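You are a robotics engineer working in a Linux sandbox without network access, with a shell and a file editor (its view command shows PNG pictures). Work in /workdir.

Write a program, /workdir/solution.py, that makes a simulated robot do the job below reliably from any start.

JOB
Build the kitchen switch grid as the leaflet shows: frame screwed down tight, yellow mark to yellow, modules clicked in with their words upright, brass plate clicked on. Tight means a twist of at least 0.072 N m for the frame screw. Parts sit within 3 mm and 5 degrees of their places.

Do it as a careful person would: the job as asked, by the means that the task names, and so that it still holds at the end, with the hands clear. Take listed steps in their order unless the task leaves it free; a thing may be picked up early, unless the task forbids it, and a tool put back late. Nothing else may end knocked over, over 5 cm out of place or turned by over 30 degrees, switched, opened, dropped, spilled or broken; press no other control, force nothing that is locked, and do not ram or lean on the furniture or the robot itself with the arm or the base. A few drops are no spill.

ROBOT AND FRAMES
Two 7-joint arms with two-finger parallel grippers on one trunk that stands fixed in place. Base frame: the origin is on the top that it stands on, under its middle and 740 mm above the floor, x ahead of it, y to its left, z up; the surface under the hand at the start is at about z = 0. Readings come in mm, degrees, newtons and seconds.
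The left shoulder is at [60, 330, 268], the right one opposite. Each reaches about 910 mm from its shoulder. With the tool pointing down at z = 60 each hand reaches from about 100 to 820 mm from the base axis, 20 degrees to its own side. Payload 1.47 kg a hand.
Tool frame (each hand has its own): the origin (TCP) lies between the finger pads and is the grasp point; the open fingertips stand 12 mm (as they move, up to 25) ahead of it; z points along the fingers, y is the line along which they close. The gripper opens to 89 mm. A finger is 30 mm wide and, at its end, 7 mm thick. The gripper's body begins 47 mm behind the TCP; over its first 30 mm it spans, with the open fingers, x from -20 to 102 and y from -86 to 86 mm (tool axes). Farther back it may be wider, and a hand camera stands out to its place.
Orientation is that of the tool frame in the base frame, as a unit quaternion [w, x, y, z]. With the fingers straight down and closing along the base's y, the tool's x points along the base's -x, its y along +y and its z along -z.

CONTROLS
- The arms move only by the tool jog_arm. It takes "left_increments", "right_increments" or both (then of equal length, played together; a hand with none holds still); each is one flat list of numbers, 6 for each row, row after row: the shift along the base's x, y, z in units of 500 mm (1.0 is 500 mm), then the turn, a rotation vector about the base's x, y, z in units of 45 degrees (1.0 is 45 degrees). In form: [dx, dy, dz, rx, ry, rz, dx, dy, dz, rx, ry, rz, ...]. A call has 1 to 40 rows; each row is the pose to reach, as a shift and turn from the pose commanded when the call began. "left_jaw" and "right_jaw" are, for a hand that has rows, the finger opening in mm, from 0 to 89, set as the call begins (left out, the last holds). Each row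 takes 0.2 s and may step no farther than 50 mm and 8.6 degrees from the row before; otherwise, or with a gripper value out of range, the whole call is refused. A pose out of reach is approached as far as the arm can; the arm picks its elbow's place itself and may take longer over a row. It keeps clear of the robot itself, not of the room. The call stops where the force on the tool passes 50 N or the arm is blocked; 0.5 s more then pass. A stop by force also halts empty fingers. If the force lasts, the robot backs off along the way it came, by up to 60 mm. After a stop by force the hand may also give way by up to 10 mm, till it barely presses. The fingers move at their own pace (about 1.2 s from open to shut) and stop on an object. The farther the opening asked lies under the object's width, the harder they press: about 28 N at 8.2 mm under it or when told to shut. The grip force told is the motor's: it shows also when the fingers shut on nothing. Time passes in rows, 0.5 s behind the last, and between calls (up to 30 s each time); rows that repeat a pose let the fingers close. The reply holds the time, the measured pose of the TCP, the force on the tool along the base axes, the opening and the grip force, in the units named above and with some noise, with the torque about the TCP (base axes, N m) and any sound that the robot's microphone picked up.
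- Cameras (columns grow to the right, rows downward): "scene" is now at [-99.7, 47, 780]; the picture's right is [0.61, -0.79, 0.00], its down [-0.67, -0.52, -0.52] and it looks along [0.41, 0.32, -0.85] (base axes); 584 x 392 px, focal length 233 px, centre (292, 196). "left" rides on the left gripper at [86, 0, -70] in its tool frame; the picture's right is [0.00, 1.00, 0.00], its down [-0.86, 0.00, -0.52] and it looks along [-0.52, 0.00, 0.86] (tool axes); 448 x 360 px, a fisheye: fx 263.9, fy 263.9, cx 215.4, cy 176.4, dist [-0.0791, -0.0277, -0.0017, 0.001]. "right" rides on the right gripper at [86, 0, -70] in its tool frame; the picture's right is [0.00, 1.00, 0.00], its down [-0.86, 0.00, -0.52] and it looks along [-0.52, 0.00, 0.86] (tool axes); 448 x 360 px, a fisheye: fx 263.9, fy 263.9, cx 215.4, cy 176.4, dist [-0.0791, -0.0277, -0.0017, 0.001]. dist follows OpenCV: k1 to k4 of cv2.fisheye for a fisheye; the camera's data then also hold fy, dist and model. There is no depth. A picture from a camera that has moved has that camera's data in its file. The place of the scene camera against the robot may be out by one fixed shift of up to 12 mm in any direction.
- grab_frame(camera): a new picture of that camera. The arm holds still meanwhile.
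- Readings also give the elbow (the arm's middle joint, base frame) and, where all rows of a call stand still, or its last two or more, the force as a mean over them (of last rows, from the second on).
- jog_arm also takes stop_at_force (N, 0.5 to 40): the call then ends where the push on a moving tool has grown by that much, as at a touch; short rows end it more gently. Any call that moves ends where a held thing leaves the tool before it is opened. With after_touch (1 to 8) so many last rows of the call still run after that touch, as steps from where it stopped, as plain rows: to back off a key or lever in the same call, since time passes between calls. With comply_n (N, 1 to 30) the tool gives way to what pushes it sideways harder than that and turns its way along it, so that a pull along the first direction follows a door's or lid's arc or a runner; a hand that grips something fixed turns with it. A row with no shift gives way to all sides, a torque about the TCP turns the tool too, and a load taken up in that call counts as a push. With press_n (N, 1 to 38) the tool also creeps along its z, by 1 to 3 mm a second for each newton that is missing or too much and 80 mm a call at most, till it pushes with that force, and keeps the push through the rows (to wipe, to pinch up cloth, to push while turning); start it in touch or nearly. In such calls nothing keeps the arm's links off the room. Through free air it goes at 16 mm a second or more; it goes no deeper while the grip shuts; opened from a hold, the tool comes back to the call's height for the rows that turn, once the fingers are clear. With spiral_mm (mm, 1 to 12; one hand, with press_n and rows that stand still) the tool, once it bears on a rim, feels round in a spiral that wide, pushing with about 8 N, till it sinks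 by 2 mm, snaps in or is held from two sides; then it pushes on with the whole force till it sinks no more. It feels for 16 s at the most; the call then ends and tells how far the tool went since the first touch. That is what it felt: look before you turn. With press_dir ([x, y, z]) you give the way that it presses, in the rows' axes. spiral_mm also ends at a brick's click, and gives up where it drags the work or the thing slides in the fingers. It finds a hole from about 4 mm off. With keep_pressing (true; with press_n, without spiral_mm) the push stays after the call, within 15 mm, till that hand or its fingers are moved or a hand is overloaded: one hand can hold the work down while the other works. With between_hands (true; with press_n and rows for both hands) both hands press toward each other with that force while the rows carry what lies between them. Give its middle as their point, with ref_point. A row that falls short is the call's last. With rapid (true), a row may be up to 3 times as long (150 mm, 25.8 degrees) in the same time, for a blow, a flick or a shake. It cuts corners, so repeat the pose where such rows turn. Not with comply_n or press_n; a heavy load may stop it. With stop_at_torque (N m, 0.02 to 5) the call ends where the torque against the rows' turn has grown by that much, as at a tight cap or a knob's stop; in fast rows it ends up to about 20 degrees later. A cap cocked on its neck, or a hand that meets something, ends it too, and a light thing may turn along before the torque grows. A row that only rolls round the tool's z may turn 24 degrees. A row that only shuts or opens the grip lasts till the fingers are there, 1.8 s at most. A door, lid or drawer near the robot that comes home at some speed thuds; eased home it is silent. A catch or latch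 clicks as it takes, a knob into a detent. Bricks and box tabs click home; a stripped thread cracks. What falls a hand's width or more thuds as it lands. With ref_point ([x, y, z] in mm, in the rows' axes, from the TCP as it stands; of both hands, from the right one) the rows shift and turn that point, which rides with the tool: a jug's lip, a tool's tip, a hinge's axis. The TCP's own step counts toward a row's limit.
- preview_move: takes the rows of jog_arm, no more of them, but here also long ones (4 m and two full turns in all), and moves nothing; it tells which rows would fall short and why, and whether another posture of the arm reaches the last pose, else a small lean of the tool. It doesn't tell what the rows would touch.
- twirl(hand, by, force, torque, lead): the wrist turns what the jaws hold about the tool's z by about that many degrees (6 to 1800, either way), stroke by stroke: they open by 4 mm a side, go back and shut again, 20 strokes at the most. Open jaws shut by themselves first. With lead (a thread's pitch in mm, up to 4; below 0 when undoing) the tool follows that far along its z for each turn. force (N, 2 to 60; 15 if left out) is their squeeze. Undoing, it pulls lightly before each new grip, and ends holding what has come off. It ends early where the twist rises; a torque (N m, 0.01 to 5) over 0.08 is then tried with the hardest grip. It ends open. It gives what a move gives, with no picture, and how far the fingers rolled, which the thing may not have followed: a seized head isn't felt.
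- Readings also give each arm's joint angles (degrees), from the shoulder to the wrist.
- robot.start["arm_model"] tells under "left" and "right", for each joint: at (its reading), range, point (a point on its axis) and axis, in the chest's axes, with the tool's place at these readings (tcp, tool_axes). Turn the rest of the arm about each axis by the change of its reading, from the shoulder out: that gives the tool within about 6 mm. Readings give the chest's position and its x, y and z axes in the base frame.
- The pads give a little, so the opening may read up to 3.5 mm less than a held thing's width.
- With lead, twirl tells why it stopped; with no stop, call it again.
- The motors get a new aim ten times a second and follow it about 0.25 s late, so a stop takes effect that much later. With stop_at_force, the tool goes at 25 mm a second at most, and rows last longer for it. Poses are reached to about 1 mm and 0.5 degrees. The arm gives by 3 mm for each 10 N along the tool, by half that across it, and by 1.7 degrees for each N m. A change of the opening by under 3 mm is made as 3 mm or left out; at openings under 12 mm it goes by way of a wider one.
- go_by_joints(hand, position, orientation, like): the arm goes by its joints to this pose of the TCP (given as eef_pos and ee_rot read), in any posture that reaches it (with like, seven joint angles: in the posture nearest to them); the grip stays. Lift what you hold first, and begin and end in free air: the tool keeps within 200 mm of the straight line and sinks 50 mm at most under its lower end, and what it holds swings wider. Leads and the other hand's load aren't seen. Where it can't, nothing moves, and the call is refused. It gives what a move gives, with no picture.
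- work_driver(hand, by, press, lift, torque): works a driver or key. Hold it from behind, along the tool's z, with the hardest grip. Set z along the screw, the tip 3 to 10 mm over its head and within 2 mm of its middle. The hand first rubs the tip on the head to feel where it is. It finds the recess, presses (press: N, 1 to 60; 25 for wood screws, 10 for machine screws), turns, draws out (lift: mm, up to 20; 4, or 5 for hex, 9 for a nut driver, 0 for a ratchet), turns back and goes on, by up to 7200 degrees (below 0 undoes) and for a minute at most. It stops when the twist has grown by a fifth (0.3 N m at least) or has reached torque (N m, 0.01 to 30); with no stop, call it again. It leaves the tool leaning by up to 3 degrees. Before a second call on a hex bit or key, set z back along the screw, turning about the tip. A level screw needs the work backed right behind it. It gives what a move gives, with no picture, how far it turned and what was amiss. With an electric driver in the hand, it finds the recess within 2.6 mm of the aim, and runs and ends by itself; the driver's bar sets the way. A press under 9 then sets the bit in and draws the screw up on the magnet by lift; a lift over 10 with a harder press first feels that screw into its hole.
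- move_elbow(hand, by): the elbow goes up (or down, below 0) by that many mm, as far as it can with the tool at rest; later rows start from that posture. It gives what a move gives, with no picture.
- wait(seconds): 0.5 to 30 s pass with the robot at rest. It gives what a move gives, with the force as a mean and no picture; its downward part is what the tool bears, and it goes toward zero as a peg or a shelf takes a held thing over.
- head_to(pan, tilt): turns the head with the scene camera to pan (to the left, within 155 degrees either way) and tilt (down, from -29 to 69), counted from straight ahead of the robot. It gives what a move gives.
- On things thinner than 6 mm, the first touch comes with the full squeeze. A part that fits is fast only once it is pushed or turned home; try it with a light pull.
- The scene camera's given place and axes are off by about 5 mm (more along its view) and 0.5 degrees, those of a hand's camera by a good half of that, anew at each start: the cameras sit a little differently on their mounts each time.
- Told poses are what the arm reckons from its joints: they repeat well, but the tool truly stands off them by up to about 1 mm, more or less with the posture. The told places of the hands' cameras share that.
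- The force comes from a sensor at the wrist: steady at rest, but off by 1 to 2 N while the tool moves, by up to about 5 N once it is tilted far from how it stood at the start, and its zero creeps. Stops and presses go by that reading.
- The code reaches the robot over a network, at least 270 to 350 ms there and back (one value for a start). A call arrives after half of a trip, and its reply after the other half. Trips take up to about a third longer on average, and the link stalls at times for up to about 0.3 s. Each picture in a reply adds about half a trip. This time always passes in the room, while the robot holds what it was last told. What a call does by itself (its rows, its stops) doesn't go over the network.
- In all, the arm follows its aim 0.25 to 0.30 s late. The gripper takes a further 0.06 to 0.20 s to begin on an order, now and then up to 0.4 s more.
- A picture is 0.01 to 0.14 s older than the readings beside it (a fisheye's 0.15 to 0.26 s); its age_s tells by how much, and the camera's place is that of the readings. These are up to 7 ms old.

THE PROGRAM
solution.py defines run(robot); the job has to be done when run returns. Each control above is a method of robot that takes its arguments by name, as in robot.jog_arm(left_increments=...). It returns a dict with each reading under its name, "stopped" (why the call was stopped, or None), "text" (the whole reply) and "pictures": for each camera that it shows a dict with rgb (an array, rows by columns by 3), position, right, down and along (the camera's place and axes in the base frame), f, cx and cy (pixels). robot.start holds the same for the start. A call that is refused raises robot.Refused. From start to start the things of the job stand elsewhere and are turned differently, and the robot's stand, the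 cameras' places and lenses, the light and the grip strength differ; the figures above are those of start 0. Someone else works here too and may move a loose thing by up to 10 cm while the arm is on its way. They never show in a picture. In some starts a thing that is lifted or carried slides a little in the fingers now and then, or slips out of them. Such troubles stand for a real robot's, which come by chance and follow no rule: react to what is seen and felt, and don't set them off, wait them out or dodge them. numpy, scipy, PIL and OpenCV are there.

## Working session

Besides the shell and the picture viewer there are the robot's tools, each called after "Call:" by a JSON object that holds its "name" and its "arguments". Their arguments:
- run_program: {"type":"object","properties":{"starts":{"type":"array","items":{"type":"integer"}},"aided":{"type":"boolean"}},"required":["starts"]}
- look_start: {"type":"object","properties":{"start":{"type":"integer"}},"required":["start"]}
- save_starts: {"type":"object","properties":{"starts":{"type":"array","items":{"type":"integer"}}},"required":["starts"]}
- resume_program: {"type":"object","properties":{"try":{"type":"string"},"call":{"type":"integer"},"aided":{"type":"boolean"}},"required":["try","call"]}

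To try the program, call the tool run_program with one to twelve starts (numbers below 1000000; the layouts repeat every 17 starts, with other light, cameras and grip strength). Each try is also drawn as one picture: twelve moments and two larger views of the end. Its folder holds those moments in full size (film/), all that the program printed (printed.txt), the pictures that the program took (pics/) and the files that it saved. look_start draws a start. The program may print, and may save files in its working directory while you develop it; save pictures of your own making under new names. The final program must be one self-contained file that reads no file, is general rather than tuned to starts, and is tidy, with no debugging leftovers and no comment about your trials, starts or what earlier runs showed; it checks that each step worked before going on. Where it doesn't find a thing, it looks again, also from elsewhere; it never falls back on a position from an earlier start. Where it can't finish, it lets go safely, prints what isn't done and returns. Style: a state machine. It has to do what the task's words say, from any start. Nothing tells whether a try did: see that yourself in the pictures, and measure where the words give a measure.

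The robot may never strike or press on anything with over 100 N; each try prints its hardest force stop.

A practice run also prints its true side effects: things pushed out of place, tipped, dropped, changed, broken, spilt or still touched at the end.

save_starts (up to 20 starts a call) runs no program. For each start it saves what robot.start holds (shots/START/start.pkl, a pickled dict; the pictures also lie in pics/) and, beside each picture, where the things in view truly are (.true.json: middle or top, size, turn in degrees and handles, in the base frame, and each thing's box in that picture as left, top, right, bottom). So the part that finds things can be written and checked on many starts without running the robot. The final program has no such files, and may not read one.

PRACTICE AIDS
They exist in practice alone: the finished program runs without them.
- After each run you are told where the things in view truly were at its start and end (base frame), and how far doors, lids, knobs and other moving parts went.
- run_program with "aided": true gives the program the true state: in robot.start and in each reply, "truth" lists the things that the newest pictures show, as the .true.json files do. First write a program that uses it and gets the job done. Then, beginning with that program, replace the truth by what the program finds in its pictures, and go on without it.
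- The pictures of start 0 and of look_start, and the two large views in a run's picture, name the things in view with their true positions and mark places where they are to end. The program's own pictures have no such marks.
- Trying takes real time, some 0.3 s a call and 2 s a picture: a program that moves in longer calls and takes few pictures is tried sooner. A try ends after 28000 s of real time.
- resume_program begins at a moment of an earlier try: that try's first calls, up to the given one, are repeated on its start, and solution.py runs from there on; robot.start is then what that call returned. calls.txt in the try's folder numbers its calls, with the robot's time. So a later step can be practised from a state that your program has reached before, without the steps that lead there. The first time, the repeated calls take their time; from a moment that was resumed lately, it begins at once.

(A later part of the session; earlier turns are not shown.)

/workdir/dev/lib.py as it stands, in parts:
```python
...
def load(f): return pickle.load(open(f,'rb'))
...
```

```bash
cd /workdir; python3 - <<'EOF'
import glob,json,cv2,numpy as np
def crop(f,pt,half=22):
    j=json.load(open(f[:-4]+'.json')); im=cv2.imread(f)
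    R=np.array([j['right'],j['down'],j['along']]); p=R@(np.array(pt)-j['position'])
    uv=cv2.fisheye.distortPoints(np.array([[p[:2]/p[2]]]),np.array([[j['f'],0,j['cx']],[0,j.get('fy',j['f']),j['cy']],[0,0,1.]]),np.array(j['dist'],float))[0,0]
    c=cv2.getRectSubPix(im,(2*half,2*half),tuple(map(float,uv))); c=cv2.resize(c,(220,220),interpolation=cv2.INTER_CUBIC)
    c=np.uint8(np.clip(c*(150/np.percentile(c,70)),0,255)); cv2.drawMarker(c,(110,110),(0,0,255),cv2.MARKER_CROSS,6,1)
    cv2.putText(c,f.split('/')[-1][:-4],(3,14),0,0.5,(0,255,255),1); return c
r='runs/060_start138/pics/'
ims=[crop(glob.glob(f'{r}{n:03d}_*.png')[0],(341,57,62)) for n in (266,277,288,298,310,321,333,345,358,369,379,386)]
ims+=[crop(glob.glob(f'{r}{n:03d}_*.png')[0],(341,y,62)) for n,y in ((399,57),(399,-55),(466,57),(466,-55),(739,57),(739,-55))]
cv2.imwrite('dev/a.png',np.vstack([np.hstack(ims[i:i+6]) for i in range(0,18,6)]))
EOF
```

```text
(no output)
```

View /workdir/dev/a.png

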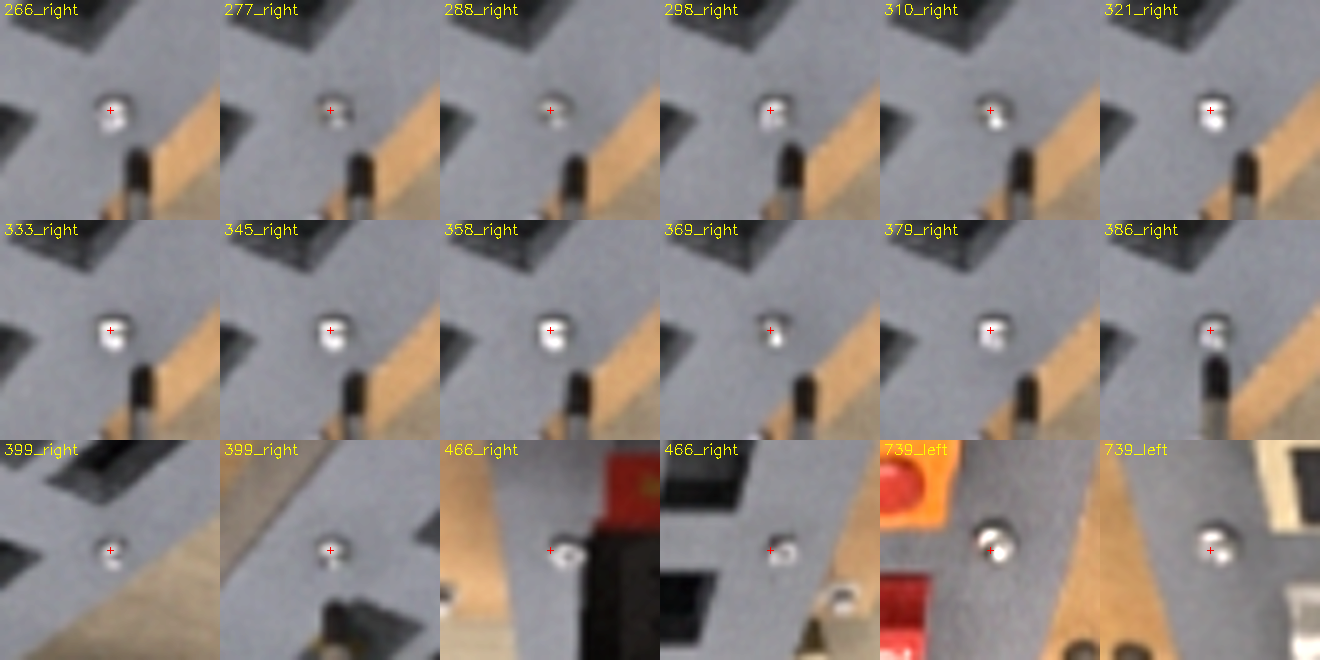

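```bash
cd /workdir; python3 - <<'EOF'
import glob,json,cv2,numpy as np
C={130:(340,50),131:(340,-51),132:(340,-50),133:(340,151),134:(341,250),135:(341,-50),136:(291,300),137:(340,50),138:(341,1),139:(341,-50)}
ims=[]
for s,(cx,cy) in C.items():
    P=sorted(glob.glob(f'runs/060_start{s}/pics/*.png'))[-9:]; best=None
    for f in P:
        j=json.load(open(f[:-4]+'.json'))
        if 'dist' not in j: continue
        w=np.array([cx,cy,62.])-j['position']; d=np.linalg.norm(w); a=w@j['along']/d
        if a>0.999 and 240<d<265 and best is None: best=f,j
    f,j=best; im=cv2.imread(f)
    u,v=np.meshgrid(np.linspace(85,-85,320),np.linspace(85,-85,320))
    p=(np.dstack([cx+v,cy+u,66+0*u]).reshape(-1,3)-j['position'])@np.array([j['right'],j['down'],j['along']]).T
    uv=cv2.fisheye.distortPoints((p[:,:2]/p[:,2:])[None],np.array([[j['f'],0,j['cx']],[0,j.get('fy',j['f']),j['cy']],[0,0,1.]]),np.array(j['dist'],float))[0]
    c=cv2.remap(im,np.float32(uv.reshape(320,320,2)),None,cv2.INTER_CUBIC); c=np.uint8(np.clip(c*(150/np.percentile(c,70)),0,255))
    cv2.putText(c,f'{s} '+f.split('/')[-1][:-4],(3,14),0,0.5,(0,255,255),1); ims.append(c)
cv2.imwrite('dev/a.png',np.vstack([np.hstack(ims[:5]),np.hstack(ims[5:])]))
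EOF
cmp solution.py runs/060_start139/solution.py && echo "same as the tried file"; grep -n "open(\|import \|truth\|pickle" solution.py; grep -n -i "#.*\(trial\|earlier\|start [0-9]\|debug\|todo\)" solution.py; awk 'length>120' solution.py | wc -l; cat runs/060_start13*/printed.txt | grep -c "left the tool"
```

```text
same as the tried file
7:import contextlib
8:import copy
9:import itertools
10:import re
11:from dataclasses import dataclass, replace
12:from enum import Enum, auto
14:import cv2
15:import numpy as np
16:from scipy.spatial.transform import Rotation
0
9
```

View /workdir/dev/a.png

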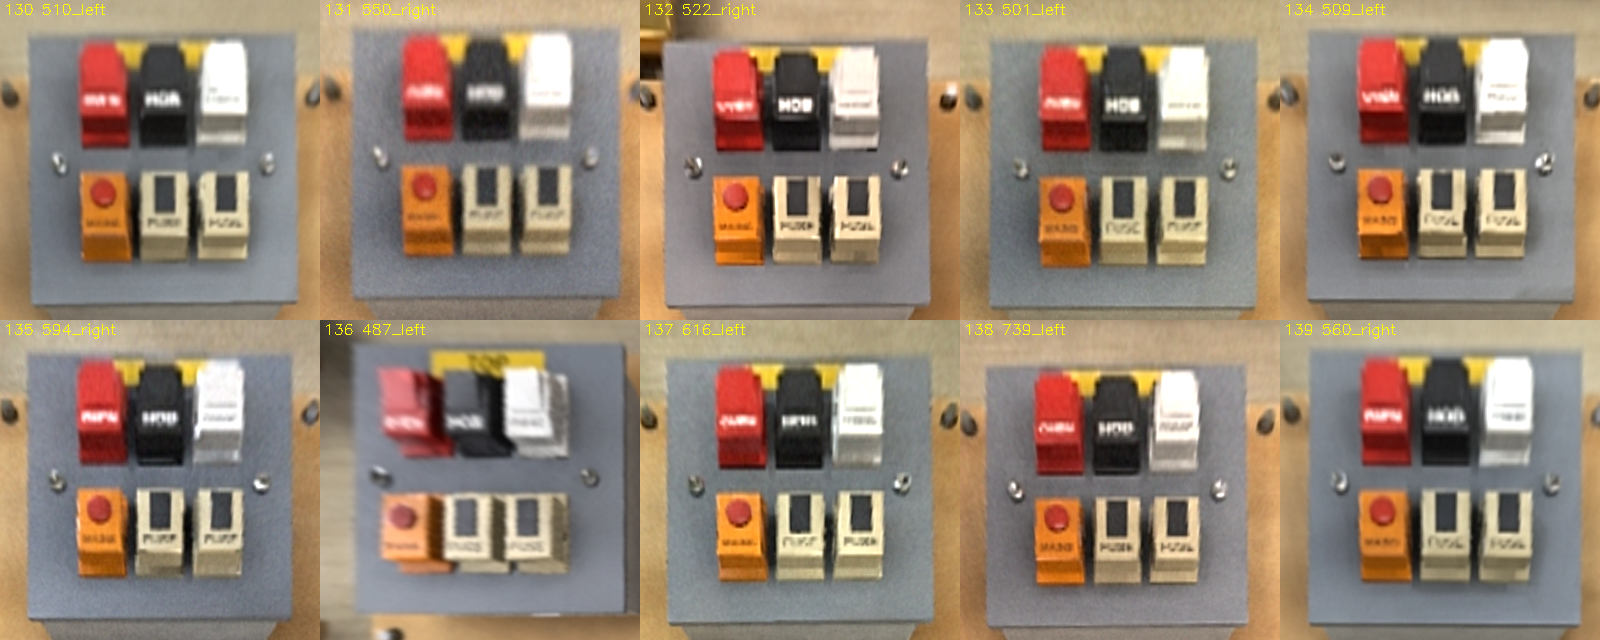

